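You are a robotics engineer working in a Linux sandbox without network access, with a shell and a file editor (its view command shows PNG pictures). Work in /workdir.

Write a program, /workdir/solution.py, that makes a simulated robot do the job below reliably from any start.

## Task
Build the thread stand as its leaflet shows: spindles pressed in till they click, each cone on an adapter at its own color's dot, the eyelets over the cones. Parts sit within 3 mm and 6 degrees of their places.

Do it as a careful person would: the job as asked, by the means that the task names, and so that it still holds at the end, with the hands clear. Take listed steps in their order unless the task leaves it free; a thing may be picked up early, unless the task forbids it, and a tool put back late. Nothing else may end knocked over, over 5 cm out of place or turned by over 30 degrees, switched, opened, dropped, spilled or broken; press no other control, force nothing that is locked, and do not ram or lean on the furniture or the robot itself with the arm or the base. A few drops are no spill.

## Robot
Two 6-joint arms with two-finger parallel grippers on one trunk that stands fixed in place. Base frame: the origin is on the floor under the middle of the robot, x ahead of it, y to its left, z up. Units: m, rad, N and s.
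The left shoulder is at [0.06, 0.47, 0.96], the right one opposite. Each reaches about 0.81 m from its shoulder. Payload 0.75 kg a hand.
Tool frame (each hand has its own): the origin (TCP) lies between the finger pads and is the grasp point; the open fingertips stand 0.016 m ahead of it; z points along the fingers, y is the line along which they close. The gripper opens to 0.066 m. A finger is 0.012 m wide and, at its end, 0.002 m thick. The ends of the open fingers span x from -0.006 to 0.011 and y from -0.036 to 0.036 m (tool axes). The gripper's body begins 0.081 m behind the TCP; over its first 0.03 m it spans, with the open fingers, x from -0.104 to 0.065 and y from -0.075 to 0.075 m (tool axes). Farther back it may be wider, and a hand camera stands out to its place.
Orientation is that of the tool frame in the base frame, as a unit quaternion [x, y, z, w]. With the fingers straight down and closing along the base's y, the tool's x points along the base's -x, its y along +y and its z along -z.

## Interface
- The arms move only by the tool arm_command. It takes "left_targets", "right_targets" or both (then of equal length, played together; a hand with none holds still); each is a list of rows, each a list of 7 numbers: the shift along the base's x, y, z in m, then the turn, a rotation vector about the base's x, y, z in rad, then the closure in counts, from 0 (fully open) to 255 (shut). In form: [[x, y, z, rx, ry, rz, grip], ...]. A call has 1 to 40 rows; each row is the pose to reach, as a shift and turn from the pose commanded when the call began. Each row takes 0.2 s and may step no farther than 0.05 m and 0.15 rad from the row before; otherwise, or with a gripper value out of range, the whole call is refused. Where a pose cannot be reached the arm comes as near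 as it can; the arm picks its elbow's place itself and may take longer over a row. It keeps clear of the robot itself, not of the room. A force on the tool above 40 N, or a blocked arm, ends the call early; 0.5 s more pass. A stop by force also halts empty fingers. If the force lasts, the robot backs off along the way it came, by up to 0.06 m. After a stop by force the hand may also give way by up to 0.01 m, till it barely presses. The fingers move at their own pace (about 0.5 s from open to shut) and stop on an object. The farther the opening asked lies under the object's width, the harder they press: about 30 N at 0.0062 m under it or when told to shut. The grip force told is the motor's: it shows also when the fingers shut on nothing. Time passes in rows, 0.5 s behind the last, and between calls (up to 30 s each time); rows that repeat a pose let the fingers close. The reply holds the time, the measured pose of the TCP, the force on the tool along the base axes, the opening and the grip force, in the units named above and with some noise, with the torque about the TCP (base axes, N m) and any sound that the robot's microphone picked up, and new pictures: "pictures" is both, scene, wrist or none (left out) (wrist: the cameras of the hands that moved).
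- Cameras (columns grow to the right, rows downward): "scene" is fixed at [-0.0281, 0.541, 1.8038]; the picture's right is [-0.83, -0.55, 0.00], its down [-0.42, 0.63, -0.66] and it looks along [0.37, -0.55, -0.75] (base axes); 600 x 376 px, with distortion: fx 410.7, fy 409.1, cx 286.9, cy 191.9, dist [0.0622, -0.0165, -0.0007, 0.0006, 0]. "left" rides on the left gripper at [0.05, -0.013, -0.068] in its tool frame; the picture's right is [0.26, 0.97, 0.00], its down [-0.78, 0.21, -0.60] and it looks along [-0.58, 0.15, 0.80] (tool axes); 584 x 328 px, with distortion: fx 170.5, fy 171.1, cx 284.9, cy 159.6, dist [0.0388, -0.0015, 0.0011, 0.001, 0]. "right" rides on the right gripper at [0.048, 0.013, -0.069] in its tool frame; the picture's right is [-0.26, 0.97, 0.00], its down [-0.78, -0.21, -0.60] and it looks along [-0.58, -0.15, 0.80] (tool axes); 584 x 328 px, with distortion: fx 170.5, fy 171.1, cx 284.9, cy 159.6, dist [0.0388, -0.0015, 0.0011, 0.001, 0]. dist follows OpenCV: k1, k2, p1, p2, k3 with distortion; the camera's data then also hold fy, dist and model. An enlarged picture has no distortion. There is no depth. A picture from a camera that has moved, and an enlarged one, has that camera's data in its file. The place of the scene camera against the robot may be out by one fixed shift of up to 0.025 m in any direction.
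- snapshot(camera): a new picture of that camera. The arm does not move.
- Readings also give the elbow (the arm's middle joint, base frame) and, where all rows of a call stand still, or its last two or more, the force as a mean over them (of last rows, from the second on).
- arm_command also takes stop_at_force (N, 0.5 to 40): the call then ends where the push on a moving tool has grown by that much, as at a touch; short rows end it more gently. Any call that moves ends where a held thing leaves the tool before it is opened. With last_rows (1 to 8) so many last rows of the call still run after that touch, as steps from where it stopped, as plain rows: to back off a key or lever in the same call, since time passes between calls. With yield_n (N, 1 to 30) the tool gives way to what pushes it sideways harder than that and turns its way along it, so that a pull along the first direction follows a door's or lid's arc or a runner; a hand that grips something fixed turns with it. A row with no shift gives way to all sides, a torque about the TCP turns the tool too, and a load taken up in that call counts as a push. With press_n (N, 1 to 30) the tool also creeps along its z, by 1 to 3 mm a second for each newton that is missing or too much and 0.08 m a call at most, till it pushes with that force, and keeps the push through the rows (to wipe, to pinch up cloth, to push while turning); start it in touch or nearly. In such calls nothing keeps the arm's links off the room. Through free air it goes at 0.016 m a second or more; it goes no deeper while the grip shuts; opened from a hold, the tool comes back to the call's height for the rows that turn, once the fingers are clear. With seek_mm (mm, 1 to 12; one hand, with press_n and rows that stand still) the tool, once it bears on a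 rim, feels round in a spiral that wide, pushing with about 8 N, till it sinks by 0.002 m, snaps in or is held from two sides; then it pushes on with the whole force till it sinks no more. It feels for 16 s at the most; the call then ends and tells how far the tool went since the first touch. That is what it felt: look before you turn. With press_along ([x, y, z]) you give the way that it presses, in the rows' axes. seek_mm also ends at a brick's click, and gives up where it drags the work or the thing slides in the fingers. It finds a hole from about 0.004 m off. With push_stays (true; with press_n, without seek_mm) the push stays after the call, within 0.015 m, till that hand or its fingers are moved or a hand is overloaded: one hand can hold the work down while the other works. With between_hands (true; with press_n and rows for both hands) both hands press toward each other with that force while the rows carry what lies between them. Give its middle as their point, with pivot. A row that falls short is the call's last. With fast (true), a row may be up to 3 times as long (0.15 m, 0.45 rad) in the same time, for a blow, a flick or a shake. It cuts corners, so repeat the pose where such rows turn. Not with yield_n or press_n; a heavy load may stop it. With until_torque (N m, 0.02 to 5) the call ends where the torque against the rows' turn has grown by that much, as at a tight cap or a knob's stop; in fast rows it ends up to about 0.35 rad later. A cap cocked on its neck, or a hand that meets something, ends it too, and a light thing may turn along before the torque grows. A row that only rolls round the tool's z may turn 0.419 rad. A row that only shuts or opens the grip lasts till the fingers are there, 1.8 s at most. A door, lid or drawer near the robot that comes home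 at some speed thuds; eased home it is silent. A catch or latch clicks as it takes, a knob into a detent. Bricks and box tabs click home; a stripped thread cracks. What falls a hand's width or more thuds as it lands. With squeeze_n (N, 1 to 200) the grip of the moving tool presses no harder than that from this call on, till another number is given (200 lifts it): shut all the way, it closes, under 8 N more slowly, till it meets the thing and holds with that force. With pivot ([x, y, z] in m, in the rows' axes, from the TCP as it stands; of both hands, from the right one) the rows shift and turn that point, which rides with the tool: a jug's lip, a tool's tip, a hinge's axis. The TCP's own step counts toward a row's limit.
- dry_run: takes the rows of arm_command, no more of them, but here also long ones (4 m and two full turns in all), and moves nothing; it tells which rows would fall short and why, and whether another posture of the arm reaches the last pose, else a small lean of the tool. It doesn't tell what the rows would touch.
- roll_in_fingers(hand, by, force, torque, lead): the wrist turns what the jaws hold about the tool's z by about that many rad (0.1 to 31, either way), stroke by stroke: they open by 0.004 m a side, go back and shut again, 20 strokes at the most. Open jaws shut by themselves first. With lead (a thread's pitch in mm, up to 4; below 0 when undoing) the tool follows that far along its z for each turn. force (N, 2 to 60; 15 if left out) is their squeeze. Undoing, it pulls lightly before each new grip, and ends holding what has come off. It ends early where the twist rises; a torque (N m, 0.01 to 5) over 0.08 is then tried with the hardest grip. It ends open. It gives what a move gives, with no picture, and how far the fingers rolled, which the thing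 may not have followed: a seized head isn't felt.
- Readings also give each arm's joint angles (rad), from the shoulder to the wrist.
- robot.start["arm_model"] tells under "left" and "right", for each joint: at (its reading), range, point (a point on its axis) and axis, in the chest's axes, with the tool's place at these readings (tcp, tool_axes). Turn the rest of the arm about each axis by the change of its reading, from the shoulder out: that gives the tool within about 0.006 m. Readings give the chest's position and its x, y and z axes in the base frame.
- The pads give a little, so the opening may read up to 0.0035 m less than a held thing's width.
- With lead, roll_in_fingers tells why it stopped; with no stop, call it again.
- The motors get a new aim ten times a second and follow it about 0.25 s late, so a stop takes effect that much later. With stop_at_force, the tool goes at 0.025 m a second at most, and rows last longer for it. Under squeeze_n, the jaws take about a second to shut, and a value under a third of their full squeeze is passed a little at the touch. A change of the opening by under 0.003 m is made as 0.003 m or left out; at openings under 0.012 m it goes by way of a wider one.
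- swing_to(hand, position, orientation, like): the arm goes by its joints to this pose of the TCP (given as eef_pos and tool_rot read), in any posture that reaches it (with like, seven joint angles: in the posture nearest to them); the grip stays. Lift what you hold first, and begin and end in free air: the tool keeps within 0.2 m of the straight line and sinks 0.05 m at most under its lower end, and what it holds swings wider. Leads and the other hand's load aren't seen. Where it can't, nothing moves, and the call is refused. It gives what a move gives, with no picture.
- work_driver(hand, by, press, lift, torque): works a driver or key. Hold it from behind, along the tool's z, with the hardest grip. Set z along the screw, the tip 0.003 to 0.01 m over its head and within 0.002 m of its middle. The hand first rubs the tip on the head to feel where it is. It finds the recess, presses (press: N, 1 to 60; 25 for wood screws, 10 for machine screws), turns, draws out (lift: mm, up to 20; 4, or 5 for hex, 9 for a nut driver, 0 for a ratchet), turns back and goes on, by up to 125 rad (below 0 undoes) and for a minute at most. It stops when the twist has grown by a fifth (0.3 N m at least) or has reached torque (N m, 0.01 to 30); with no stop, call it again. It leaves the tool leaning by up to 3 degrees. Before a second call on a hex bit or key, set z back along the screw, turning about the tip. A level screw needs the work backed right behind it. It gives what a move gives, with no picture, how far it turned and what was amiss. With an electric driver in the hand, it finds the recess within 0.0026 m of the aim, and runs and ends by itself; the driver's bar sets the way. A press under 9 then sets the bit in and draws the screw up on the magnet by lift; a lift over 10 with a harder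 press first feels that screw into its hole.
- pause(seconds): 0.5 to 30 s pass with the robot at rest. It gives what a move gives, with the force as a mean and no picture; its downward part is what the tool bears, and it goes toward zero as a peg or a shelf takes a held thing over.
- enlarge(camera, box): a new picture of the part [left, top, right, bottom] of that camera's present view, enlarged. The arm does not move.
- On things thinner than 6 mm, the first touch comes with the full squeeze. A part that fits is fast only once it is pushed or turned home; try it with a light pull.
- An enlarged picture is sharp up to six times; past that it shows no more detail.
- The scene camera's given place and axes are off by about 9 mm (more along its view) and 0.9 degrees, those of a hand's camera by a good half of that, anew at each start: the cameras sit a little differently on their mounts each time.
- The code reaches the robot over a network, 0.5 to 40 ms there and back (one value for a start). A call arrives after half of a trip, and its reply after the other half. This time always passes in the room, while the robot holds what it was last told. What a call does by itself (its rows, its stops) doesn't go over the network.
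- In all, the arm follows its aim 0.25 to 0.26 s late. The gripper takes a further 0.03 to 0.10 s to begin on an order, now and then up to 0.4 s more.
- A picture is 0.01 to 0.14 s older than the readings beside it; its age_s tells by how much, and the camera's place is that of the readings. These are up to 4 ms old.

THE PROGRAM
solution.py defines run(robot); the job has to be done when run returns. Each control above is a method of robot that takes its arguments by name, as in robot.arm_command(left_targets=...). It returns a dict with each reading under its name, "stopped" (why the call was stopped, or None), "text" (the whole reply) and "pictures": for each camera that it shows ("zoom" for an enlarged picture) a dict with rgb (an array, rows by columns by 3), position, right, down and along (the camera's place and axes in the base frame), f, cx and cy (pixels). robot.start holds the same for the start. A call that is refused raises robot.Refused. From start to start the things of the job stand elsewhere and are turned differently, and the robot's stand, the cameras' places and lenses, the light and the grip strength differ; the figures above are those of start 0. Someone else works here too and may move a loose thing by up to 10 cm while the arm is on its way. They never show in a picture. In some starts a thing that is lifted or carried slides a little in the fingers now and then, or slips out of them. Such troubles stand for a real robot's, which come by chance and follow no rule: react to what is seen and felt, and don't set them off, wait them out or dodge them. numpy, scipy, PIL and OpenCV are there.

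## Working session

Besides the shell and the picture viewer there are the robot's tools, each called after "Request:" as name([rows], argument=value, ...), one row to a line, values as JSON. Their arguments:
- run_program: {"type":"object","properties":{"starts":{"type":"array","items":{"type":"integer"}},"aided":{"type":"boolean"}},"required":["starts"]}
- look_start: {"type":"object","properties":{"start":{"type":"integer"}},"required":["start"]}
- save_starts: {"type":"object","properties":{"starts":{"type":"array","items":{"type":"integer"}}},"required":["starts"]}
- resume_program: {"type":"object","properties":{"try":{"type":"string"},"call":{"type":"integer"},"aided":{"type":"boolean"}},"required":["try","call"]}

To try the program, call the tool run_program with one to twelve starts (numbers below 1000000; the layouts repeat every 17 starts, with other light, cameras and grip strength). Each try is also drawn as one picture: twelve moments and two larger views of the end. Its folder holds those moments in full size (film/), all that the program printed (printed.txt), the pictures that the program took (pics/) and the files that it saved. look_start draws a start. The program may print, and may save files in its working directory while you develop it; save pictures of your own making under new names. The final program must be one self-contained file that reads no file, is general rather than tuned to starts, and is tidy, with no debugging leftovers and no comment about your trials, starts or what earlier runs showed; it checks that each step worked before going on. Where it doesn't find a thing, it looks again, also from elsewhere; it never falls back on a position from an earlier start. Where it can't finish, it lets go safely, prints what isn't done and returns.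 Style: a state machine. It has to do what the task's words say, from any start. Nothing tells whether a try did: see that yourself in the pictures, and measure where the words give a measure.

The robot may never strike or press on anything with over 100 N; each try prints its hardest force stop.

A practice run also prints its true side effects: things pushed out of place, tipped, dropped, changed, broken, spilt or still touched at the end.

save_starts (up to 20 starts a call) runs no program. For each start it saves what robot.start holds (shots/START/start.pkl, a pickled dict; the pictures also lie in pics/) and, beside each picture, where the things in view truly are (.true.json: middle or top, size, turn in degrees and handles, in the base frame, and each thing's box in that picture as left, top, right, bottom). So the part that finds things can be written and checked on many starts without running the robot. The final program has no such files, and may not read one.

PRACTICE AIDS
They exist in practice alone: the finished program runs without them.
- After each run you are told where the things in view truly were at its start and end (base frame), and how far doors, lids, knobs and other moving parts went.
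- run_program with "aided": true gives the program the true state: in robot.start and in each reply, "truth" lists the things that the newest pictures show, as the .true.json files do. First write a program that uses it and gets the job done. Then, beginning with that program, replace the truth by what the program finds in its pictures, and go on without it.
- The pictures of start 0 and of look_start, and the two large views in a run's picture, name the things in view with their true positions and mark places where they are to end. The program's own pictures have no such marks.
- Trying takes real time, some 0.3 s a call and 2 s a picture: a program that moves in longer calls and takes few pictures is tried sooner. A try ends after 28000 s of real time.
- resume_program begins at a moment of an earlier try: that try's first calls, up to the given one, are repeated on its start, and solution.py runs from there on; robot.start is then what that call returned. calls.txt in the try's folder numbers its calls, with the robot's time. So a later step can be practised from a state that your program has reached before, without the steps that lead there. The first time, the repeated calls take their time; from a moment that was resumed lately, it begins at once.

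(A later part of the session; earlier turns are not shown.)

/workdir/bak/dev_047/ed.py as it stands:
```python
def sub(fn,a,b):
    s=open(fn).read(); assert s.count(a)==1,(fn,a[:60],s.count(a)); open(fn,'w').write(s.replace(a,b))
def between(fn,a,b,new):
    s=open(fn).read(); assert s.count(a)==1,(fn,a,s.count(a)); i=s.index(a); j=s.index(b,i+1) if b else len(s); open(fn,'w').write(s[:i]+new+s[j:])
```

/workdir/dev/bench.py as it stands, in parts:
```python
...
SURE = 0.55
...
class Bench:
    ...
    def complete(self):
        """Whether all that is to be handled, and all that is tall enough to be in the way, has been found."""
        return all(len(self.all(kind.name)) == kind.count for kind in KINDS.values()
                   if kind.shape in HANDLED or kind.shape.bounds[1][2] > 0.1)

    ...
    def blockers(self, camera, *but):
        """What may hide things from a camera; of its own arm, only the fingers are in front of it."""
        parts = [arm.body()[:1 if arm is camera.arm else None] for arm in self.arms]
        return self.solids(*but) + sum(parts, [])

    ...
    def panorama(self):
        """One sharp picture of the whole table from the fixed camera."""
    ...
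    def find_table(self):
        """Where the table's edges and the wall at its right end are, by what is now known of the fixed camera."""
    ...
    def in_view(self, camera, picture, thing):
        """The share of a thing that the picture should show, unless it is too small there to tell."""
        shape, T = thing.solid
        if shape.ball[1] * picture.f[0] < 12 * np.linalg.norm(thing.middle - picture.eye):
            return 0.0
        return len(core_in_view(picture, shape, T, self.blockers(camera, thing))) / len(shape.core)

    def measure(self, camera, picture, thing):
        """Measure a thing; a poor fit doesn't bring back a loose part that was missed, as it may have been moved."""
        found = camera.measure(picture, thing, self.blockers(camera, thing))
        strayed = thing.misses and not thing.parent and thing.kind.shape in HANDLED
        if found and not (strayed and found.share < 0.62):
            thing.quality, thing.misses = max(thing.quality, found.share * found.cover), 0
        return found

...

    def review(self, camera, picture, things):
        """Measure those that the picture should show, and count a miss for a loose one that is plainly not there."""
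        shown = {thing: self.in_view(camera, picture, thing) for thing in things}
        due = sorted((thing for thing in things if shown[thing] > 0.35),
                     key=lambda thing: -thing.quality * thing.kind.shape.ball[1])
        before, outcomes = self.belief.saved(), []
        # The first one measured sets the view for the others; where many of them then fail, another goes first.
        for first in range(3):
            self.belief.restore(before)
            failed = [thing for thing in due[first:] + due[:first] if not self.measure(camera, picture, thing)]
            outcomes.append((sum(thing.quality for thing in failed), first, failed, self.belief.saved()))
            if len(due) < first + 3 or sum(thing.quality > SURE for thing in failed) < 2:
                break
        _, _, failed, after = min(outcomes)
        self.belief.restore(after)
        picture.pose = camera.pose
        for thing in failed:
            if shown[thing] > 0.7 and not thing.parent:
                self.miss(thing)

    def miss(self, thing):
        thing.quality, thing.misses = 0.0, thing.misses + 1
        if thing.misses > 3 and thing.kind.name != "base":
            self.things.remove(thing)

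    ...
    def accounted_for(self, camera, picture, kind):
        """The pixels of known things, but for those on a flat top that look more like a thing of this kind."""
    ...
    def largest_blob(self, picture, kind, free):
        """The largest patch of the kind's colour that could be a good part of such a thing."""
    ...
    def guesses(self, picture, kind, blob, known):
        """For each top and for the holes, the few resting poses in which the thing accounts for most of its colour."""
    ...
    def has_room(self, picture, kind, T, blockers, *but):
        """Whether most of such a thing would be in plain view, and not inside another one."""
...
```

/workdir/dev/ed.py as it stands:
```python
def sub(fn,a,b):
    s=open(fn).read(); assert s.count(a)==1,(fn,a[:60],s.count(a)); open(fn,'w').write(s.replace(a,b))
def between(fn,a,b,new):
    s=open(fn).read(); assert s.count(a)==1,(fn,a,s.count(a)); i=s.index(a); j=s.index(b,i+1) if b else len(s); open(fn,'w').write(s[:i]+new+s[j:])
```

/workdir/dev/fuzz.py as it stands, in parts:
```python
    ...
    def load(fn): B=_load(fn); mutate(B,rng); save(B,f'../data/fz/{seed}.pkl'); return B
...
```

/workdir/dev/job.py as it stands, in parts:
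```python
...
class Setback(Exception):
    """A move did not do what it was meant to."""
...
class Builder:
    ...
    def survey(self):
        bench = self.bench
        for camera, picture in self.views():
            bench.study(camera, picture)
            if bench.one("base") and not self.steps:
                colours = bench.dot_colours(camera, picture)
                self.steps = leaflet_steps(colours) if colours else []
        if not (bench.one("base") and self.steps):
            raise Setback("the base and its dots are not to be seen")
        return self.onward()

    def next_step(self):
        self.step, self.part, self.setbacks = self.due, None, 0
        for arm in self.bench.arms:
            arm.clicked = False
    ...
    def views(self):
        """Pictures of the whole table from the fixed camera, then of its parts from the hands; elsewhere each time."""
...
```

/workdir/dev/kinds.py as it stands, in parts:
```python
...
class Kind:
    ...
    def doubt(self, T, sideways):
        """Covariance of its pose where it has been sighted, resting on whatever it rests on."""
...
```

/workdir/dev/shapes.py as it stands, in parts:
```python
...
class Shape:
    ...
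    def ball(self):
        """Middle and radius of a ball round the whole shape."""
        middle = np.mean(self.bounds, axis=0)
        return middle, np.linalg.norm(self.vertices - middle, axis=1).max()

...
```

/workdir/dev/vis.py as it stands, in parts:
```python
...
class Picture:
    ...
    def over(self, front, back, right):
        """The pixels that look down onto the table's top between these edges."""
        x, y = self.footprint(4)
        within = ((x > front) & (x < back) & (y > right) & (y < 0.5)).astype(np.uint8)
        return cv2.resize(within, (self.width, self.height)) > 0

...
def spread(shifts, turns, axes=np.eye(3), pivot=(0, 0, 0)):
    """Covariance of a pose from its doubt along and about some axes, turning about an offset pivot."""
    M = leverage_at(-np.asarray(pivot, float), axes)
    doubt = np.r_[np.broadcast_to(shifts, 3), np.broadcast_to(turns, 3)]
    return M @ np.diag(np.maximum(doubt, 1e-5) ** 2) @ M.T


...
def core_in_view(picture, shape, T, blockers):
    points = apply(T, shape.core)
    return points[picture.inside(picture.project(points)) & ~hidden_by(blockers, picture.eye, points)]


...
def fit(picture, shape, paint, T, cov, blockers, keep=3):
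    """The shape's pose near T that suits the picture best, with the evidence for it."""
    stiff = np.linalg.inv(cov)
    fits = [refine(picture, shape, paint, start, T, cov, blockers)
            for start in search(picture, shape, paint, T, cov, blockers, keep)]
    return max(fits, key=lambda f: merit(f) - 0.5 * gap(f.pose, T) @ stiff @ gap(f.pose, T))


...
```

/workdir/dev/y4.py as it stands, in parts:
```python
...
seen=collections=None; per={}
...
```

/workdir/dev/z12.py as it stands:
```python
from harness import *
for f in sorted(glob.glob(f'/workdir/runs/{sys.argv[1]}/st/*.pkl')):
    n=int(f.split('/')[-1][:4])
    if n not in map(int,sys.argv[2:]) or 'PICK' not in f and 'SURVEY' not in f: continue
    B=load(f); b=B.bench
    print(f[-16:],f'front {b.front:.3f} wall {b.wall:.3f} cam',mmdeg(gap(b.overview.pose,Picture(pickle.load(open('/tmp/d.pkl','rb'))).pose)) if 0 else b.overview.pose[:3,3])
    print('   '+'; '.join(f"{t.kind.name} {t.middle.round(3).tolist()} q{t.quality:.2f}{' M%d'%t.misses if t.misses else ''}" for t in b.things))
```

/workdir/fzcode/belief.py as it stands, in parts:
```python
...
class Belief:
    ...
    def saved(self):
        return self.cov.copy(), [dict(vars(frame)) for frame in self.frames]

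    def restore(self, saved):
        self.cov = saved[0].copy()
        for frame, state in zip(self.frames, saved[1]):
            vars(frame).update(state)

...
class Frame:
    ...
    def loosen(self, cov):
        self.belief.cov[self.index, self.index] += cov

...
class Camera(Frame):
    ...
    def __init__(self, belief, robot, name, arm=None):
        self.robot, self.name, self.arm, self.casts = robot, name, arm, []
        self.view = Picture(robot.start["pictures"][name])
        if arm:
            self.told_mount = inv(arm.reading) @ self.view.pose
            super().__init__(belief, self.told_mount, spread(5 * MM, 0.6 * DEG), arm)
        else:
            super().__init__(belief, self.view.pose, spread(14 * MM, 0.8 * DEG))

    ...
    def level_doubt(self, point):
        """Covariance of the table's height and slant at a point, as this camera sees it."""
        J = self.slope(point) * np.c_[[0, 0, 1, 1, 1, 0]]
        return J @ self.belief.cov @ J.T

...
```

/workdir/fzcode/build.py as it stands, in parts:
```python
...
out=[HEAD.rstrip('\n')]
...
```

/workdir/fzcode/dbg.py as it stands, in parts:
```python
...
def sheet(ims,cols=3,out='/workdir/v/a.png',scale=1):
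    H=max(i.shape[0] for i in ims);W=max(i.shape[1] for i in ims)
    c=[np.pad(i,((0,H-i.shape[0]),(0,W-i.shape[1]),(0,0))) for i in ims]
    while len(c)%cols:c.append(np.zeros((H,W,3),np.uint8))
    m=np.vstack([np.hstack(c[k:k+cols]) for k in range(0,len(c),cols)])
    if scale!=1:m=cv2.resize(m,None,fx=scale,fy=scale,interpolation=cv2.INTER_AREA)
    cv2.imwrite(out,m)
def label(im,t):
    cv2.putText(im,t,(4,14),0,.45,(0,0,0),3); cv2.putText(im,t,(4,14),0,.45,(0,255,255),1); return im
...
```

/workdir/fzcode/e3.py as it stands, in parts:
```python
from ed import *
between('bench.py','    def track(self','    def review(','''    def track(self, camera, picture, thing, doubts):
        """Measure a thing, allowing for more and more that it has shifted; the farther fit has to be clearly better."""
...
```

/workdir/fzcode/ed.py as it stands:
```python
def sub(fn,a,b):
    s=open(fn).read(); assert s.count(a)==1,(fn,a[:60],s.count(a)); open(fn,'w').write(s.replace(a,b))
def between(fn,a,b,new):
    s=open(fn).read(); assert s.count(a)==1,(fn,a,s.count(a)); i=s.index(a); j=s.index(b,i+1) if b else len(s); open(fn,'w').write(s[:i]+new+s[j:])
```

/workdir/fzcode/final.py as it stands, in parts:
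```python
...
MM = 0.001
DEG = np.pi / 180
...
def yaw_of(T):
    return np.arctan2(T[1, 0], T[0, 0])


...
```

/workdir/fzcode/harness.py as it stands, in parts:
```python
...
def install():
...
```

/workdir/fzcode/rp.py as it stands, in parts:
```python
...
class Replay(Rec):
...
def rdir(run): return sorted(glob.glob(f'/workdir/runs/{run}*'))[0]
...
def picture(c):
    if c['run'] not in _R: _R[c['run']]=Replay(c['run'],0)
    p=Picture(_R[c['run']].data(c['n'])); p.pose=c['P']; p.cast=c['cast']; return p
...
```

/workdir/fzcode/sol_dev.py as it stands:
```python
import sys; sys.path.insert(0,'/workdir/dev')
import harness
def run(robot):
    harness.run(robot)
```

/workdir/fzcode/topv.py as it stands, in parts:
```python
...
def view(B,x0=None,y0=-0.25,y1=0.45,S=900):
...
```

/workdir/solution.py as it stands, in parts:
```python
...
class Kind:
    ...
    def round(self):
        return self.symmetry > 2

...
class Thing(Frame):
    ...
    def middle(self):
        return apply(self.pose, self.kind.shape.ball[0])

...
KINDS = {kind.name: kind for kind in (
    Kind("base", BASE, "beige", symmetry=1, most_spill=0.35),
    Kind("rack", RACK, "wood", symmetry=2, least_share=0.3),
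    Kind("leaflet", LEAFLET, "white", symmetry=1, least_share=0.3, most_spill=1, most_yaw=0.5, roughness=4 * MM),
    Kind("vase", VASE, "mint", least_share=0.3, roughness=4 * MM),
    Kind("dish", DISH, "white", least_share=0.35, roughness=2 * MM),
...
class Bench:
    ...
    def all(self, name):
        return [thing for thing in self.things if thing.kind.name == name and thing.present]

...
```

```bash
cd /workdir/dev; python z12.py 048_start619 32 62 459 525; sed -n '/== call 6 /,/== call 32 /p' ../runs/048_start619/log.txt | grep -v "^#" | cut -c1-150 | head -120; sed -n '1,/^class Camera/p' belief.py
```

```text
st/0032_PICK.pkl front 0.453 wall -0.812 cam [-1.08  2.17  1.69]
   rack [0.531, 0.061, 0.923] q0.00 M3; spindle [0.533, 0.103, 0.963] q0.71; dish [0.658, 0.285, 0.93] q0.85; spool [0.526, 0.11, 0.93] q0.58; spindle [0.476, 0.322, 0.925] q0.73; spindle [0.455, 0.1, 0.923] q0.69; spindle [0.453, 0.031, 0.923] q0.90; thimble [0.491, -0.087, 0.92] q0.00 M1; yellow cone [0.484, -0.384, 0.95] q0.65; adapter [0.934, -0.293, 0.921] q0.47; adapter [0.925, -0.112, 0.922] q0.47; blue cone [0.507, -0.529, 0.95] q0.62; bar [0.583, -0.445, 0.917] q0.71; vase [0.697, -0.47, 1.01] q0.58; base [0.53, -0.19, 0.93] q0.91; adapter [0.78, -0.207, 0.921] q0.39; adapter [0.909, 0.003, 0.922] q0.41
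st/0062_PICK.pkl front 0.456 wall -0.851 cam [-1.08  2.16  1.69]
   rack [0.534, 0.06, 0.923] q0.00 M1; spool [0.529, 0.108, 0.93] q0.55; spindle [0.457, 0.099, 0.922] q0.64; yellow cone [0.485, -0.385, 0.95] q0.65; adapter [0.937, -0.298, 0.921] q0.47; blue cone [0.506, -0.53, 0.95] q0.65; bar [0.583, -0.446, 0.917] q0.71; vase [0.696, -0.471, 1.01] q0.58; base [0.531, -0.191, 0.93] q0.91; adapter [0.74, -0.63, 0.922] q0.46; dish [0.662, 0.282, 0.93] q0.91; spindle [0.48, 0.317, 0.924] q0.85; spindle [0.466, -0.017, 0.933] q0.00 M1; adapter [0.775, -0.319, 0.921] q0.42; adapter [0.735, -0.367, 0.922] q0.31; thimble [0.589, 0.028, 0.92] q0.41; leaflet [0.739, -0.192, 1.041] q0.85; spindle [0.456, 0.032, 0.922] q0.56
st/0459_PICK.pkl front 0.454 wall -0.842 cam [-1.09  2.15  1.69]
   spool [0.529, 0.108, 0.93] q0.59; yellow cone [0.483, -0.386, 0.95] q0.75; blue cone [0.504, -0.53, 0.95] q0.76; bar [0.582, -0.447, 0.916] q0.79; vase [0.696, -0.472, 1.01] q0.73; leaflet [0.737, -0.193, 1.042] q0.91; adapter [0.553, -0.241, 0.922] q0.56; adapter [0.561, -0.303, 0.922] q0.60; base [0.531, -0.192, 0.93] q0.93; thimble [0.588, 0.026, 0.92] q0.38; adapter [0.524, -0.167, 0.94] q0.00 M2; spindle [0.522, -0.092, 0.954] q0.93; spindle [0.512, -0.29, 0.954] q0.77; dish [0.664, 0.28, 0.93] q0.82; spindle [0.515, -0.224, 0.954] q0.77; spindle [0.519, -0.158, 0.954] q0.75; mast [0.484, 0.071, 0.925] q0.59; adapter [0.864, 0.209, 0.921] q0.46
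st/0525_PICK.pkl front 0.457 wall -0.844 cam [-1.1   2.15  1.69]
   spool [0.529, 0.108, 0.93] q0.58; yellow cone [0.484, -0.386, 0.95] q0.75; blue cone [0.505, -0.53, 0.95] q0.76; bar [0.582, -0.447, 0.916] q0.80; vase [0.697, -0.472, 1.01] q0.73; leaflet [0.738, -0.193, 1.042] q0.91; adapter [0.554, -0.242, 0.922] q0.00 M1; adapter [0.563, -0.304, 0.922] q0.00 M1; base [0.531, -0.192, 0.93] q0.93; spindle [0.522, -0.092, 0.954] q0.93; spindle [0.512, -0.29, 0.954] q0.79; spindle [0.516, -0.224, 0.954] q0.79; spindle [0.519, -0.158, 0.954] q0.78; adapter [0.865, 0.209, 0.921] q0.46; dish [0.662, 0.281, 0.93] q0.82; mast [0.477, 0.072, 0.926] q0.71; thimble [0.59, 0.03, 0.92] q0.40
/0525_SURVEY.pkl front 0.457 wall -0.844 cam [-1.1   2.15  1.69]
   spool [0.529, 0.108, 0.93] q0.58; yellow cone [0.484, -0.386, 0.95] q0.75; blue cone [0.505, -0.53, 0.95] q0.76; bar [0.582, -0.447, 0.916] q0.80; vase [0.697, -0.472, 1.01] q0.73; leaflet [0.738, -0.193, 1.042] q0.91; adapter [0.554, -0.242, 0.922] q0.00 M1; adapter [0.563, -0.304, 0.922] q0.00 M1; base [0.531, -0.192, 0.93] q0.93; spindle [0.522, -0.092, 0.954] q0.93; spindle [0.512, -0.29, 0.954] q0.79; spindle [0.516, -0.224, 0.954] q0.79; spindle [0.519, -0.158, 0.954] q0.78; adapter [0.865, 0.209, 0.921] q0.46; dish [0.662, 0.281, 0.93] q0.82; mast [0.477, 0.072, 0.926] q0.71; thimble [0.59, 0.03, 0.92] q0.40
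== call 6 SURVEY  done 0 wall 17 cpu 1
   #13 scene new rack sh0.59 cov0.75 sup113 d[  1.2  -0.4 -16.3  -0.   -0.6   1.7]
   #13 scene new dish sh0.69 cov0.51 sup77 d[  6.   11.8 -39.9   0.    0.   -0.1]
   #13 scene new spindle sh0.72 cov0.99 sup77 d[ 0.1 -0.3 -1.7 -0.   0.  -0.1]
   #13 scene new spindle sh0.84 cov0.99 sup67 d[ 0.1  0.6 -0.7  0.1  0.2 -0. ]
   #13 scene new adapter sh0.64 cov1.00 sup34 d[-0.1 -1.8  5.7 -0.  -0.  -0. ]
   #13 scene new adapter sh0.47 cov0.84 sup20 d[-0.   0.6 -2.1 -0.  -0.   0. ]
   #13 scene new adapter sh0.46 cov0.72 sup27 d[ 0.4  0.8 -5.  -0.8 -0.2  0. ]
      travel 1 legs miss [ 0.2 -2.2  0.1  0.3  0.1 -0.1] q[-0.4   0.2   1.05 -0.    1.72  0.03] off[0. 0. 0. 0. 0. 0.] st[0.82 0.61 0.4  1.03 0.98 1.0
   #16 left rack sh0.82 cov0.62 sup88 d[ 23.4 -49.1 -76.    2.4  -2.5   1.1]
   #16 left spindle FAILED
   #16 left spindle FAILED
   #16 left spindle FAILED
   #16 left spindle sh0.50 cov0.90 sup21 d[ 4.4 30.2 18.1 -2.7  1.7 -1.4]
   #16 left rack FAILED
   #16 left new dish sh0.86 cov0.99 sup61 d[  0.2 -14.1  15.4   2.1   0.2  -3. ]
   #16 left new spool sh0.51 cov0.87 sup27 d[ 0.7 -0.3  0.1 -0.2  0.   0.2]
   #16 left new spindle sh0.78 cov0.93 sup107 d[ 0.1 -0.5  0.6 -0.1  0.4  0.2]
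   #16 left new spindle sh0.79 cov0.80 sup107 d[ 0.2  1.8 -2.   0.1 -0.2  0.1]
   #16 left new spindle sh0.86 cov0.94 sup64 d[ 4.  -1.2 -1.5  0.8  0.4  1.1]
   #17 left dish sh0.90 cov0.92 sup65 d[-0.2 -0.5  0.7  0.  -0.1 -0.1]
   #17 left spindle sh0.68 cov0.90 sup51 d[ 0.2  0.3 -0.4  0.1  0.   0.1]
   #17 left spindle sh0.69 cov0.86 sup50 d[-0.  -0.   0.1 -0.  -0.1 -0. ]
   #17 left spindle sh0.66 cov0.86 sup49 d[-0.1 -0.1  0.1  0.  -0.  -0. ]
   #17 left rack FAILED
   #17 left new bar sh0.46 cov0.49 sup28 d[-0.8 -5.9 -6.   3.2 -1.8  1.2]
   #17 left new thimble sh0.42 cov0.50 sup11 d[ 1. -0.  0. -0.  0.  0.]
      travel 1 legs miss [0.6 0.7 0.8 0.1 0.2 0.1] q[-0.67  0.39  0.89 -0.04  1.5  -0.04] off[-0.61 -0.81 -0.53  1.41  2.14  4.46] st[0.83 0.55 0.4  1
   #19 left dish sh0.80 cov0.83 sup32 d[12.5 15.2  4.6 -0.2 -1.5  2.7]
   #19 left spindle sh0.88 cov0.90 sup138 d[ 1.2  2.3  0.6  0.  -0.   0. ]
   #19 left spindle FAILED
   #19 left spindle sh0.80 cov0.86 sup139 d[ 1.1  1.5 -2.   0.2 -0.2 -0. ]
   #19 left spool sh0.56 cov0.97 sup45 d[ 0.7  0.3 -0.4  0.   0.1  0. ]
   #19 left thimble sh0.33 cov0.78 sup14 d[-0.9 -0.5 -0.1  0.  -0.   0.1]
   #19 left rack FAILED
   #20 left dish sh0.85 cov0.90 sup77 d[ 0.2 -0.5  0.5  0.  -0.1 -0.1]
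   #20 left spindle sh0.71 cov0.91 sup58 d[-0.1  0.   0.1 -0.  -0.  -0. ]
   #20 left spindle FAILED
   #20 left spindle sh0.70 cov0.85 sup67 d[ 0.  0.  0.  0. -0. -0.]
   #20 left bar sh0.41 cov0.99 sup24 d[-0.4 -1.8 -0.6  0.4  0.4 -0.6]
   #20 left spool sh0.66 cov0.88 sup29 d[ 0.   0.  -0.1  0.   0.   0. ]
   #20 left rack FAILED
   #20 left new yellow cone sh0.65 cov0.99 sup19 d[-6.8  1.7  3.8 -0.  -0.   0. ]
   #20 left new bar FAILED
   #20 left new adapter sh0.54 cov0.88 sup9 d[-1.4  2.2  3.  -0.3  0.5 -0.5]
   #20 left new adapter sh0.59 cov0.79 sup10 d[ 1.2  0.2  0.1  0.   0.  -0. ]
      travel 1 legs miss [ 0.9  1.2 -0.4  0.2  0.2 -0.1] q[ 0.93 -0.62  1.77 -0.02  1.82  0.  ] off[-1.94  0.19 -1.1   1.68  1.62 -0.14] st[1.02 0.63 
      travel 1 legs miss [ 1.6  2.1 -0.3 -0.2  0.   0.3] q[-0.04  0.12  1.14  0.    1.71 -0.02] off[0. 0. 0. 0. 0. 0.] st[0.96 0.77 0.66 1.12 1.01 1. 
   #24 right yellow cone sh0.79 cov0.64 sup104 d[ 4.6 17.3 17.2 -1.4 -1.5  1.8]
   #24 right adapter FAILED
   #24 right adapter FAILED
   #24 right new blue cone sh0.85 cov0.67 sup110 d[-0.  -0.3  0.3  0.1 -0.3 -0.2]
   #24 right new bar sh0.85 cov0.81 sup295 d[-0.  -0.5  0.5 -0.  -0.  -0. ]
   #25 right bar sh0.78 cov0.86 sup177 d[ 0.   0.   0.1 -0.   0.  -0. ]
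   #25 right yellow cone sh0.75 cov0.59 sup77 d[ 0.9 -0.1 -0.2  0.1  1.6 -1.5]
   #25 right blue cone sh0.73 cov0.65 sup63 d[ 0. -0. -0.  0. -0.  0.]
   #25 right new vase sh0.68 cov0.85 sup82 d[-5.1 -4.3 -4.7 -0.  -0.   0. ]
      travel 1 legs miss [-0.  -2.4 -0.7  0.   0.2 -0.1] q[ 0.3   0.25  0.96 -0.    1.74 -0.02] off[-0.02 -0.36  0.36  0.47  1.16 -0.19] st[1.25 0.79 
   #27 right bar sh0.88 cov0.81 sup304 d[-1.9  7.4  4.7 -0.6 -0.1 -0.2]
   #27 right yellow cone sh0.75 cov0.60 sup95 d[-1.   0.5 -0.5  0.3 -0.1  0.1]
   #27 right adapter FAILED
   #27 right thimble FAILED
   #27 right adapter FAILED
   #27 right new base sh0.94 cov0.95 sup300 d[-0.1 -0.9  0.8  0.1 -0.1 -0.1]
   #28 right base sh0.81 cov0.97 sup292 d[ 0.  0.  0. -0. -0.  0.]
   #28 right bar sh0.80 cov0.86 sup192 d[ 0. -0.  0. -0. -0.  0.]
   #28 right yellow cone sh0.68 cov0.58 sup72 d[-0.  0.  0.  0. -0. -0.]
   #28 right spindle sh0.80 cov1.00 sup37 d[  7.8 -12.4 -13.7   0.2   1.8  -2. ]
   #28 right blue cone sh0.78 cov0.79 sup88 d[ 0.1 -0.3 -0.4  0.  -0.1  0.1]
   #28 right rack FAILED
   #28 right new adapter sh0.52 cov0.63 sup14 d[-1.   0.5  0.4 -0.3  0.  -0. ]
   #28 right new adapter sh0.51 cov0.75 sup13 d[ 0.   0.  -0.3  0.6  0.9 -0.7]
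      travel 1 legs miss [-0.4  1.8 -0.   0.4 -0.2  0.4] q[ 0.56  0.19  1.14  0.01  1.43 -0.07] off[-0.23  0.5  -0.76  0.36  1.41  2.54] st[1.25 0.7  
   #30 right base sh0.93 cov0.98 sup319 d[-0.6  0.4  0.6 -0.  -0.1 -0.1]
   #30 right spindle sh0.90 cov0.99 sup123 d[-0.2  0.   0.1  0.   0.  -0.1]
   #30 right spool sh0.70 cov0.72 sup43 d[-0.2 -0.3 -0.3  0.   0.  -0. ]
   #30 right adapter FAILED
   #30 right adapter FAILED
   #30 right rack FAILED
   #31 right base sh0.93 cov0.97 sup312 d[ 0.  0. -0. -0. -0.  0.]
   #31 right bar sh0.79 cov0.86 sup191 d[ 0.1 -0.   0.1 -0.  -0.   0. ]
   #31 right vase sh0.62 cov0.91 sup53 d[-1.   3.   4.4  0.   0.   0. ]
   #31 right spindle sh0.69 cov0.99 sup51 d[ 0.  0.  0. -0.  0.  0.]
   #31 right spindle sh0.62 cov0.93 sup43 d[-0.4 -0.3  0.3 -0.   0.   0. ]
   #31 right rack FAILED
   #31 right new adapter sh0.53 cov0.56 sup20 d[-0.9 -0.3 -0.5  0.  -0.  -0. ]
   #31 right new adapter sh0.57 cov0.73 sup10 d[-1.2 -2.4 -3.9  0.   0.   0. ]
      travel 1 legs miss [ 0.2 -2.1  0.2 -0.1 -0.2 -0.7] q[-0.01 -0.63  1.76 -0.01  1.82 -0.04] off[-0.2   0.33 -0.55  0.46  1.4   2.62] st[0.95 0.71 
== call 32 NEXT_STEP  done 0 wall 136 cpu 43
from vis import *
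from kin import *

# ---------------------------------------------------------------- what is where, and how surely


class Belief:
    """One Kalman filter over the arms' joint offsets, the cameras' mounts and the poses of all things."""

    def __init__(self):
        self.frames, self.cov = [], np.zeros((0, 0))

    def add(self, frame):
        self.frames.append(frame)
        self.cov = np.pad(self.cov, (0, 6))
        return slice(len(self.cov) - 6, len(self.cov))

    def saved(self):
        return self.cov.copy(), [dict(vars(frame)) for frame in self.frames]

    def restore(self, saved):
        self.cov = saved[0].copy()
        for frame, state in zip(self.frames, saved[1]):
            vars(frame).update(state)

    def relation(self, thing, viewer):
        """How a thing's pose against the viewer depends on the error terms, and its covariance."""
        point = thing.pose[:3, 3]
        H = thing.slope(point) - viewer.slope(point)
        return H, H @ self.cov @ H.T

    def learn(self, H, info, pull, noise):
        """Take in a measurement of H @ errors plus noise, given as its information matrix and vector."""
        gain = self.cov @ H.T @ np.linalg.inv(np.eye(6) + info @ (H @ self.cov @ H.T + noise))
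        step = gain @ pull
        self.cov = self.cov - gain @ info @ H @ self.cov
        self.cov = (self.cov + self.cov.T) / 2
        for frame in self.frames:
            frame.nudge(step[frame.index])


class Frame:
    """A pose that is estimated, in the room or riding on a parent frame."""

    def __init__(self, belief, T, cov, parent=None):
        self.belief, self.index = belief, belief.add(self)
        self.put(T, cov, parent)

    def put(self, T, cov, parent=None):
        """Forget what was known; T and cov are in the parent's axes."""
        self.local, self.parent = T, parent
        self.belief.cov[self.index] = 0
        self.belief.cov[:, self.index] = 0
        self.loosen(cov)

    def loosen(self, cov):
        self.belief.cov[self.index, self.index] += cov

    def nudge(self, d):
        self.local = moved(self.local, d)

    @property
    def pose(self):
        return self.parent.pose @ self.local if self.parent else self.local

    def slope(self, point):
        """The shift and turn at a point riding on this frame, for each error term."""
        J = self.parent.slope(point) if self.parent else np.zeros((6, len(self.belief.cov)))
        axes = self.parent.pose[:3, :3] if self.parent else np.eye(3)
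        J[:, self.index] = leverage_at(point - self.pose[:3, 3], axes)
        return J


class Camera(Frame):
```

```bash
cd /workdir/dev; python - <<'E'
from ed import *
between('bench.py','''    def review(self, camera, picture, things):''','''    def miss(self, thing):''','''    def measure_all(self, camera, picture, things):
        """Measure those that the picture should show; gives the ones that are plainly not there."""
        shown = {thing: self.in_view(camera, picture, thing) for thing in things}
        due = sorted((thing for thing in things if shown[thing] > 0.35),
                     key=lambda thing: -thing.quality * thing.kind.shape.ball[1])
        before, outcomes = self.belief.saved(), []
        # The first one measured sets the view for the others; where many of them then fail, another goes first,
        # and what has been learnt of the fixed camera is doubted again.
        for first in range(3):
            self.belief.restore(before)
            if first and camera is self.overview:
                camera.loosen(OVERVIEW_DOUBT)
            failed = [thing for thing in due[first:] + due[:first] if not self.measure(camera, picture, thing)]
            outcomes.append((sum(thing.quality for thing in failed), first, failed, self.belief.saved()))
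            if len(due) < first + 3 or sum(thing.quality > SURE for thing in failed) < 2:
                break
        _, _, failed, after = min(outcomes)
        self.belief.restore(after)
        picture.pose = camera.pose
        return [thing for thing in failed if shown[thing] > 0.7]

    def review(self, camera, picture, things):
        for thing in self.measure_all(camera, picture, things):
            if not thing.parent:
                self.miss(thing)

    def anchor_overview(self):
        """Set the fixed camera, and with it the table's edges, right by what the hands have seen."""
        self.measure_all(self.overview, self.panorama(), [thing for thing in self.things if thing.quality > SURE])
        self.find_table()

''')
sub('belief.py','''self.view.pose, spread(14 * MM, 0.8 * DEG))''','''self.view.pose, OVERVIEW_DOUBT)''')
sub('belief.py','''how surely


class Belief''','''how surely

OVERVIEW_DOUBT = spread(14 * MM, 0.8 * DEG)


class Belief''')
sub('job.py','''            raise Setback("the base and its dots are not to be seen")
''','''            raise Setback("the base and its dots are not to be seen")
        if not self.step:
            bench.anchor_overview()
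            if not bench.complete() and self.setbacks < 2:
                raise Setback("not everything has been found yet")
''')
E
cat > z13.py <<'E'
from rp import *
harness.LOG=sys.stdout; install()
for n in map(int,sys.argv[2:]):
    d=rdir(sys.argv[1]); R=harness.REC=Replay(d,n); B=load(f'{d}/st/{n:04d}_SURVEY.pkl',R); b=B.bench
    cam,pic=next(B.views()); print('front',b.front,b.wall); b.measure_all(cam,pic,[t for t in b.things if t.quality>SURE]); b.find_table(); print('front',b.front,b.wall)
E
mkdir -p ov; python z13.py 048_start619 35 | cut -c1-120
```

```text
Traceback (most recent call last):
  File "/workdir/dev/z13.py", line 4, in <module>
    d=rdir(sys.argv[1]); R=harness.REC=Replay(d,n); B=load(f'{d}/st/{n:04d}_SURVEY.pkl',R); b=B.bench
                                       ~~~~~~^^^^^
  File "/workdir/dev/rp.py", line 12, in __init__
    s.lines={int(m[1]):(float(m[2])*1e-3,m[3]) for l in open(d+'/log.txt') if (m:=re.match(r'#(\d+) \w \d+ rows.* w(\S+) (.*)',l))}
                        ~~~~~^^^^^^
ValueError: could not convert string to float: 'as'
```

```bash
cd /workdir/dev; python - <<'E'
from ed import *
sub('rp.py',r"rows.* w(\S+) (.*)'",r"rows.*?\] w([-\d.]+) (.*)'")
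E
python z13.py 048_start619 35 | cut -c1-120;  python z13.py 048_start619 525 | cut -c1-120
```

```text
      travel 1 legs miss [-0.1  3.2 -1.4  0.2 -0.2  0.1] q[ 0.01 -0.63  1.77 -0.01  1.83 -0.03] off[ 0.08  0.58 -0.62  0
front 0.45359212785197595 -0.8517822457462716
   #43 scene base FAILED
   #43 scene dish FAILED
   #43 scene vase FAILED
   #43 scene spindle FAILED
   #43 scene spindle FAILED
   #43 scene spindle FAILED
   #43 scene spool FAILED
   #43 scene dish sh0.64 cov0.48 sup56 d[ -4.2 -41.5  10.5   0.7  -0.   -0.2]
   #43 scene vase FAILED
   #43 scene spindle FAILED
   #43 scene spindle FAILED
   #43 scene spindle FAILED
   #43 scene spool FAILED
   #43 scene base sh0.67 cov0.97 sup189 d[-5.1 -4.3  7.5 -0.1 -0.2 -0.5]
   #43 scene vase FAILED
   #43 scene spindle FAILED
   #43 scene spindle FAILED
   #43 scene spindle FAILED
   #43 scene spool sh0.62 cov0.28 sup25 d[ -9.5 -52.8   2.4   1.   -0.2  -0.1]
   #43 scene base sh0.66 cov0.97 sup162 d[ 1.2  6.  -4.2 -0.6  0.2 -0.4]
   #43 scene dish sh0.61 cov0.50 sup57 d[ 0.9  1.5  8.6  0.1 -0.  -0.1]
front 0.3507653088521869 -0.6343714203029343
front 0.4548904655149316 -0.8357589204508888
   #532 scene leaflet sh0.52 cov0.88 sup45 d[ 0.2  0.1 -0.2 -0.   0.1  0. ]
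   #532 scene base FAILED
   #532 scene dish FAILED
   #532 scene mast FAILED
   #532 scene spindle FAILED
   #532 scene spindle FAILED
   #532 scene spindle FAILED
   #532 scene spool FAILED
   #532 scene base sh0.64 cov0.99 sup183 d[-15.3 -50.8  11.2   0.7  -0.6  -0.8]
   #532 scene dish sh0.65 cov0.48 sup61 d[ 1.1  0.1  8.3  0.  -0.1  0. ]
   #532 scene mast FAILED
   #532 scene spindle sh0.78 cov0.96 sup65 d[ 0.3  0.   0.5  0.  -0.1  0. ]
   #532 scene spindle sh0.78 cov0.95 sup62 d[-0.2  0.1  1.4 -0.  -0.1  0. ]
   #532 scene spindle sh0.77 cov0.96 sup63 d[-0.   0.   0.7  0.   0.   0. ]
   #532 scene spool sh0.48 cov0.63 sup37 d[ 0.4  0.   2.   0.  -0.1 -0. ]
   #532 scene leaflet sh0.76 cov0.96 sup81 d[-0.1  0.2 -8.4 -0.1 -0.1 -0. ]
front 0.3560383353818841 -0.6190773414328056
```

```bash
cd /workdir/dev; awk 'length>120' bench.py job.py belief.py; cp sol_dev.py ../solution.py
```

```text
(no output)
```

Request:
run_program(starts=[619,174], aided=true)

```text
start 619: the program ran to its end; ended at 1040 s after 647 calls; force stops 0; side effects: none; picture: runs/049_start619/film.png
truly, at the start (base frame, m): thread stand base middle [0.534, -0.19, 0.928], turned -93.0 degrees; red thread cone middle [0.426, -0.5, 0.95], turned -23.0 degrees; cone adapter middle [0.438, -0.142, 0.922], turned 59.0 degrees; yellow thread cone middle [0.487, -0.384, 0.95], turned -16.0 degrees; cone adapter middle [0.432, -0.213, 0.922], turned 114.0 degrees; green thread cone middle [0.402, -0.413, 0.95], turned 25.0 degrees; cone adapter middle [0.437, -0.293, 0.922], turned 73.0 degrees; blue thread cone middle [0.509, -0.528, 0.95], turned -156.0 degrees; flat mast middle [0.412, 0.06, 0.994], turned -96.0 degrees; thread guide bar middle [0.586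, -0.445, 0.917], turned -90.0 degrees; cone spindle middle [0.482, 0.316, 0.922], turned 12.0 degrees; cone spindle middle [0.43, 0.229, 0.963], turned -96.0 degrees; cone spindle middle [0.459, 0.1, 0.922], turned -46.0 degrees; cone spindle middle [0.458, 0.032, 0.922], turned 146.0 degrees; spindle rack middle [0.424, 0.177, 0.923], turned -96.0 degrees; spool of red thread middle [0.53, 0.11, 0.93], turned 90.0 degrees
truly, at the end (base frame, m): thread stand base middle [0.534, -0.19, 0.928], turned -93.0 degrees; cone adapter middle [0.522, -0.156, 0.944], turned 51.0 degrees; red thread cone middle [0.524, -0.091, 0.972], turned 20.0 degrees; yellow thread cone middle [0.522, -0.155, 0.972], turned 26.0 degrees; green thread cone middle [0.518, -0.222, 0.972], turned 38.0 degrees; blue thread cone middle [0.517, -0.289, 0.972], turned -113.0 degrees; flat mast middle [0.568, -0.192, 0.994], turned -93.0 degrees; thread guide bar middle [0.547, -0.19, 1.063], turned -93.0 degrees; cone spindle middle [0.525, -0.091, 0.954], turned 33.0 degrees; cone spindle middle [0.522, -0.157, 0.954], turned 89.0 degrees; cone spindle middle [0.516, -0.288, 0.954], turned 169.0 degrees
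truly, parts that move: spares drawer slides from 0 (shut) to 320 (open) mm: 0 at the start, 0 to 0 on the way, 0 at the end; glue drawer slides from 0 (shut) to 320 (open) mm: 0 at the start, 0 to 0 on the way, 0 at the end
#39 survey: not everything has been found yet
#72 survey: not everything has been found yet
done 14 calls 647 wall 1785 cpu 281 rss 294

start 174: the program ran to its end; ended at 1061 s after 701 calls; force stops 0; side effects: none; picture: runs/049_start174/film.png
truly, at the start (base frame, m): thread stand base middle [0.528, -0.176, 0.928], turned -95.0 degrees; red thread cone middle [0.4, -0.44, 0.95], turned 140.0 degrees; cone adapter middle [0.423, -0.123, 0.922], turned 42.0 degrees; yellow thread cone middle [0.489, -0.404, 0.95], turned -149.0 degrees; cone adapter middle [0.41, -0.177, 0.922], turned -119.0 degrees; green thread cone middle [0.408, -0.351, 0.95], turned 59.0 degrees; cone adapter middle [0.416, -0.243, 0.922], turned -5.0 degrees; blue thread cone middle [0.482, -0.562, 0.95], turned 98.0 degrees; flat mast middle [0.505, 0.063, 0.994], turned -83.0 degrees; thread guide bar middle [0.587, -0.445, 0.917], turned -90.0 degrees; cone spindle middle [0.477, 0.289, 0.963], turned -83.0 degrees; cone spindle middle [0.45, 0.139, 0.922], turned -124.0 degrees; cone spindle middle [0.572, 0.151, 0.922], turned -20.0 degrees; cone spindle middle [0.433, 0.018, 0.922], turned -170.0 degrees; spindle rack middle [0.491, 0.18, 0.923], turned -83.0 degrees; thimble middle [0.59, 0.03, 0.92], turned 90.0 degrees
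truly, at the end (base frame, m): thread stand base middle [0.528, -0.176, 0.928], turned -95.0 degrees; cone adapter middle [0.511, -0.207, 0.944], turned 159.0 degrees; red thread cone middle [0.522, -0.077, 0.972], turned -180.0 degrees; cone adapter middle [0.523, -0.076, 0.944], turned 24.0 degrees; yellow thread cone middle [0.517, -0.141, 0.972], turned -124.0 degrees; green thread cone middle [0.51, -0.207, 0.972], turned 70.0 degrees; cone adapter middle [0.507, -0.273, 0.944], turned 6.0 degrees; blue thread cone middle [0.507, -0.273, 0.972], turned 168.0 degrees; flat mast middle [0.563, -0.178, 0.994], turned -94.0 degrees; thread guide bar middle [0.541, -0.177, 1.063], turned -94.0 degrees; cone spindle middle [0.506, -0.273, 0.954], turned -169.0 degrees; cone spindle middle [0.517, -0.142, 0.954], turned 80.0 degrees; cone spindle middle [0.512, -0.208, 0.954], turned -107.0 degrees; cone spindle middle [0.523, -0.076, 0.954], turned -124.0 degrees
truly, parts that move: spares drawer slides from 0 (shut) to 320 (open) mm: 0 at the start, 0 to 0 on the way, 0 at the end; glue drawer slides from 0 (shut) to 320 (open) mm: 0 at the start, 0 to 0 on the way, 0 at the end; odds drawer slides from 0 (shut) to 320 (open) mm: 0 at the start, 0 to 0 on the way, 0 at the end
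#40 survey: not everything has been found yet
#73 survey: not everything has been found yet
#234 pick: the spindle is not where it was
done 14 calls 701 wall 1914 cpu 244 rss 305
```

```bash
cd /workdir; cp bak/solution_v5.py solution.py; cd dev; python - <<'E'
from harness import *
for r in ('049_start619','049_start174'):
    fs=sorted(glob.glob(f'/workdir/runs/{r}/st/*_RECOVER.pkl'))[:2]+sorted(glob.glob(f'/workdir/runs/{r}/st/*_PICK.pkl'))[:1]+sorted(glob.glob(f'/workdir/runs/{r}/st/*zend.pkl'))
    for f in fs:
        b=load(f).bench
        print(f[14:],f'front {b.front:.3f} wall {b.wall:.3f}','missing',[k.name for k in KINDS.values() if len(b.all(k.name))<k.count],'weak',[(t.kind.name,t.middle.round(2).tolist(),round(float(t.quality),2),t.misses) for t in b.things if t.quality<.5])
E
```

```text
049_start619/st/0039_RECOVER.pkl front 0.351 wall -0.637 missing ['rack', 'leaflet', 'red cone', 'green cone', 'mast', 'spindle'] weak [('rack', [0.53, 0.06, 0.92], 0.0, 2), ('thimble', [0.59, 0.03, 0.92], 0.28, 0), ('spindle', [0.49, -0.08, 0.93], 0.0, 3), ('adapter', [0.81, -0.27, 0.92], 0.41, 0), ('adapter', [0.78, -0.21, 0.92], 0.41, 0), ('adapter', [0.72, -0.39, 0.92], 0.31, 0), ('adapter', [0.91, -0.0, 0.92], 0.38, 0)]
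049_start619/st/0072_RECOVER.pkl front 0.350 wall -0.626 missing ['leaflet'] weak [('thimble', [0.59, 0.03, 0.92], 0.28, 0)]
049_start619/st/0105_PICK.pkl front 0.350 wall -0.629 missing ['leaflet'] weak [('thimble', [0.59, 0.03, 0.92], 0.28, 0)]
049_start619/st/0647_zend.pkl front 0.350 wall -0.629 missing ['leaflet'] weak [('thimble', [0.59, 0.03, 0.92], 0.28, 0)]
049_start174/st/0040_RECOVER.pkl front 0.348 wall -0.637 missing ['leaflet', 'mast'] weak [('mast', [0.65, -0.29, 0.91], 0.0, 1), ('thimble', [0.65, -0.37, 0.92], 0.46, 0)]
049_start174/st/0073_RECOVER.pkl front 0.348 wall -0.628 missing ['leaflet'] weak [('thimble', [0.59, 0.03, 0.92], 0.47, 0)]
049_start174/st/0107_PICK.pkl front 0.347 wall -0.629 missing ['leaflet'] weak []
049_start174/st/0701_zend.pkl front 0.346 wall -0.629 missing ['leaflet'] weak []
```

```bash
cd /workdir/dev; cat > z14.py <<'E'
from rp import *
ims=[]
for r,n in (('049_start619',72),('049_start174',73)):
    d=rdir(r); R=Replay(d,n); B=load(f'{d}/st/{n:04d}_SURVEY.pkl',R); b=B.bench; k=KINDS['leaflet']
    for cam,pic in B.views():
        b.review(cam,pic,b.things)
        known,spent=b.accounted_for(cam,pic,k),~pic.over(b.front,b.back,b.wall)
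        blob=b.largest_blob(pic,k,~(known|spent)); out=[]
        if blob is not None:
            for T in b.guesses(pic,k,blob,known):
                bl=b.blockers(cam); f=fit(pic,k.shape,k.paint,T,k.doubt(T,.002+.06*k.shape.ball[1]+.008)+cam.level_doubt(T[:3,3]),bl,2)
                out.append((T[:2,3].round(2).tolist(),round(yaw_of(T)/DEG),round(len(core_in_view(pic,k.shape,T,bl))/len(k.shape.core),2),b.has_room(pic,k,T,bl),round(f.share,2),round(float(f.cover),2)))
        print(r,R.n,cam.name,blob is not None and blob.sum(),out)
        if cam.name=='scene' or R.n-n>21 and pic.f[0]<200:
            im=np.ascontiguousarray(pic.rgb[...,::-1]).copy(); im[known|spent]=im[known|spent]*.55
            if blob is not None: im[blob]=(0,255,255)
            ims.append(label(cv2.resize(im,(640,380)),str(R.n)))
sheet(ims,2)
E
python z14.py
```

```text
049_start619 79 scene False []
049_start619 82 left False []
049_start619 83 left False []
049_start619 85 left False []
049_start619 86 left False []
049_start619 90 right False []
049_start619 91 right False []
049_start619 93 right False []
049_start619 94 right False []
049_start619 96 right False []
049_start619 97 right False []
049_start174 80 scene False []
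049_start174 83 left False []
049_start174 84 left False []
049_start174 86 left False []
049_start174 87 left False []
049_start174 92 right False []
049_start174 93 right False []
049_start174 95 right False []
049_start174 96 right False []
049_start174 98 right False []
049_start174 99 right False []
```

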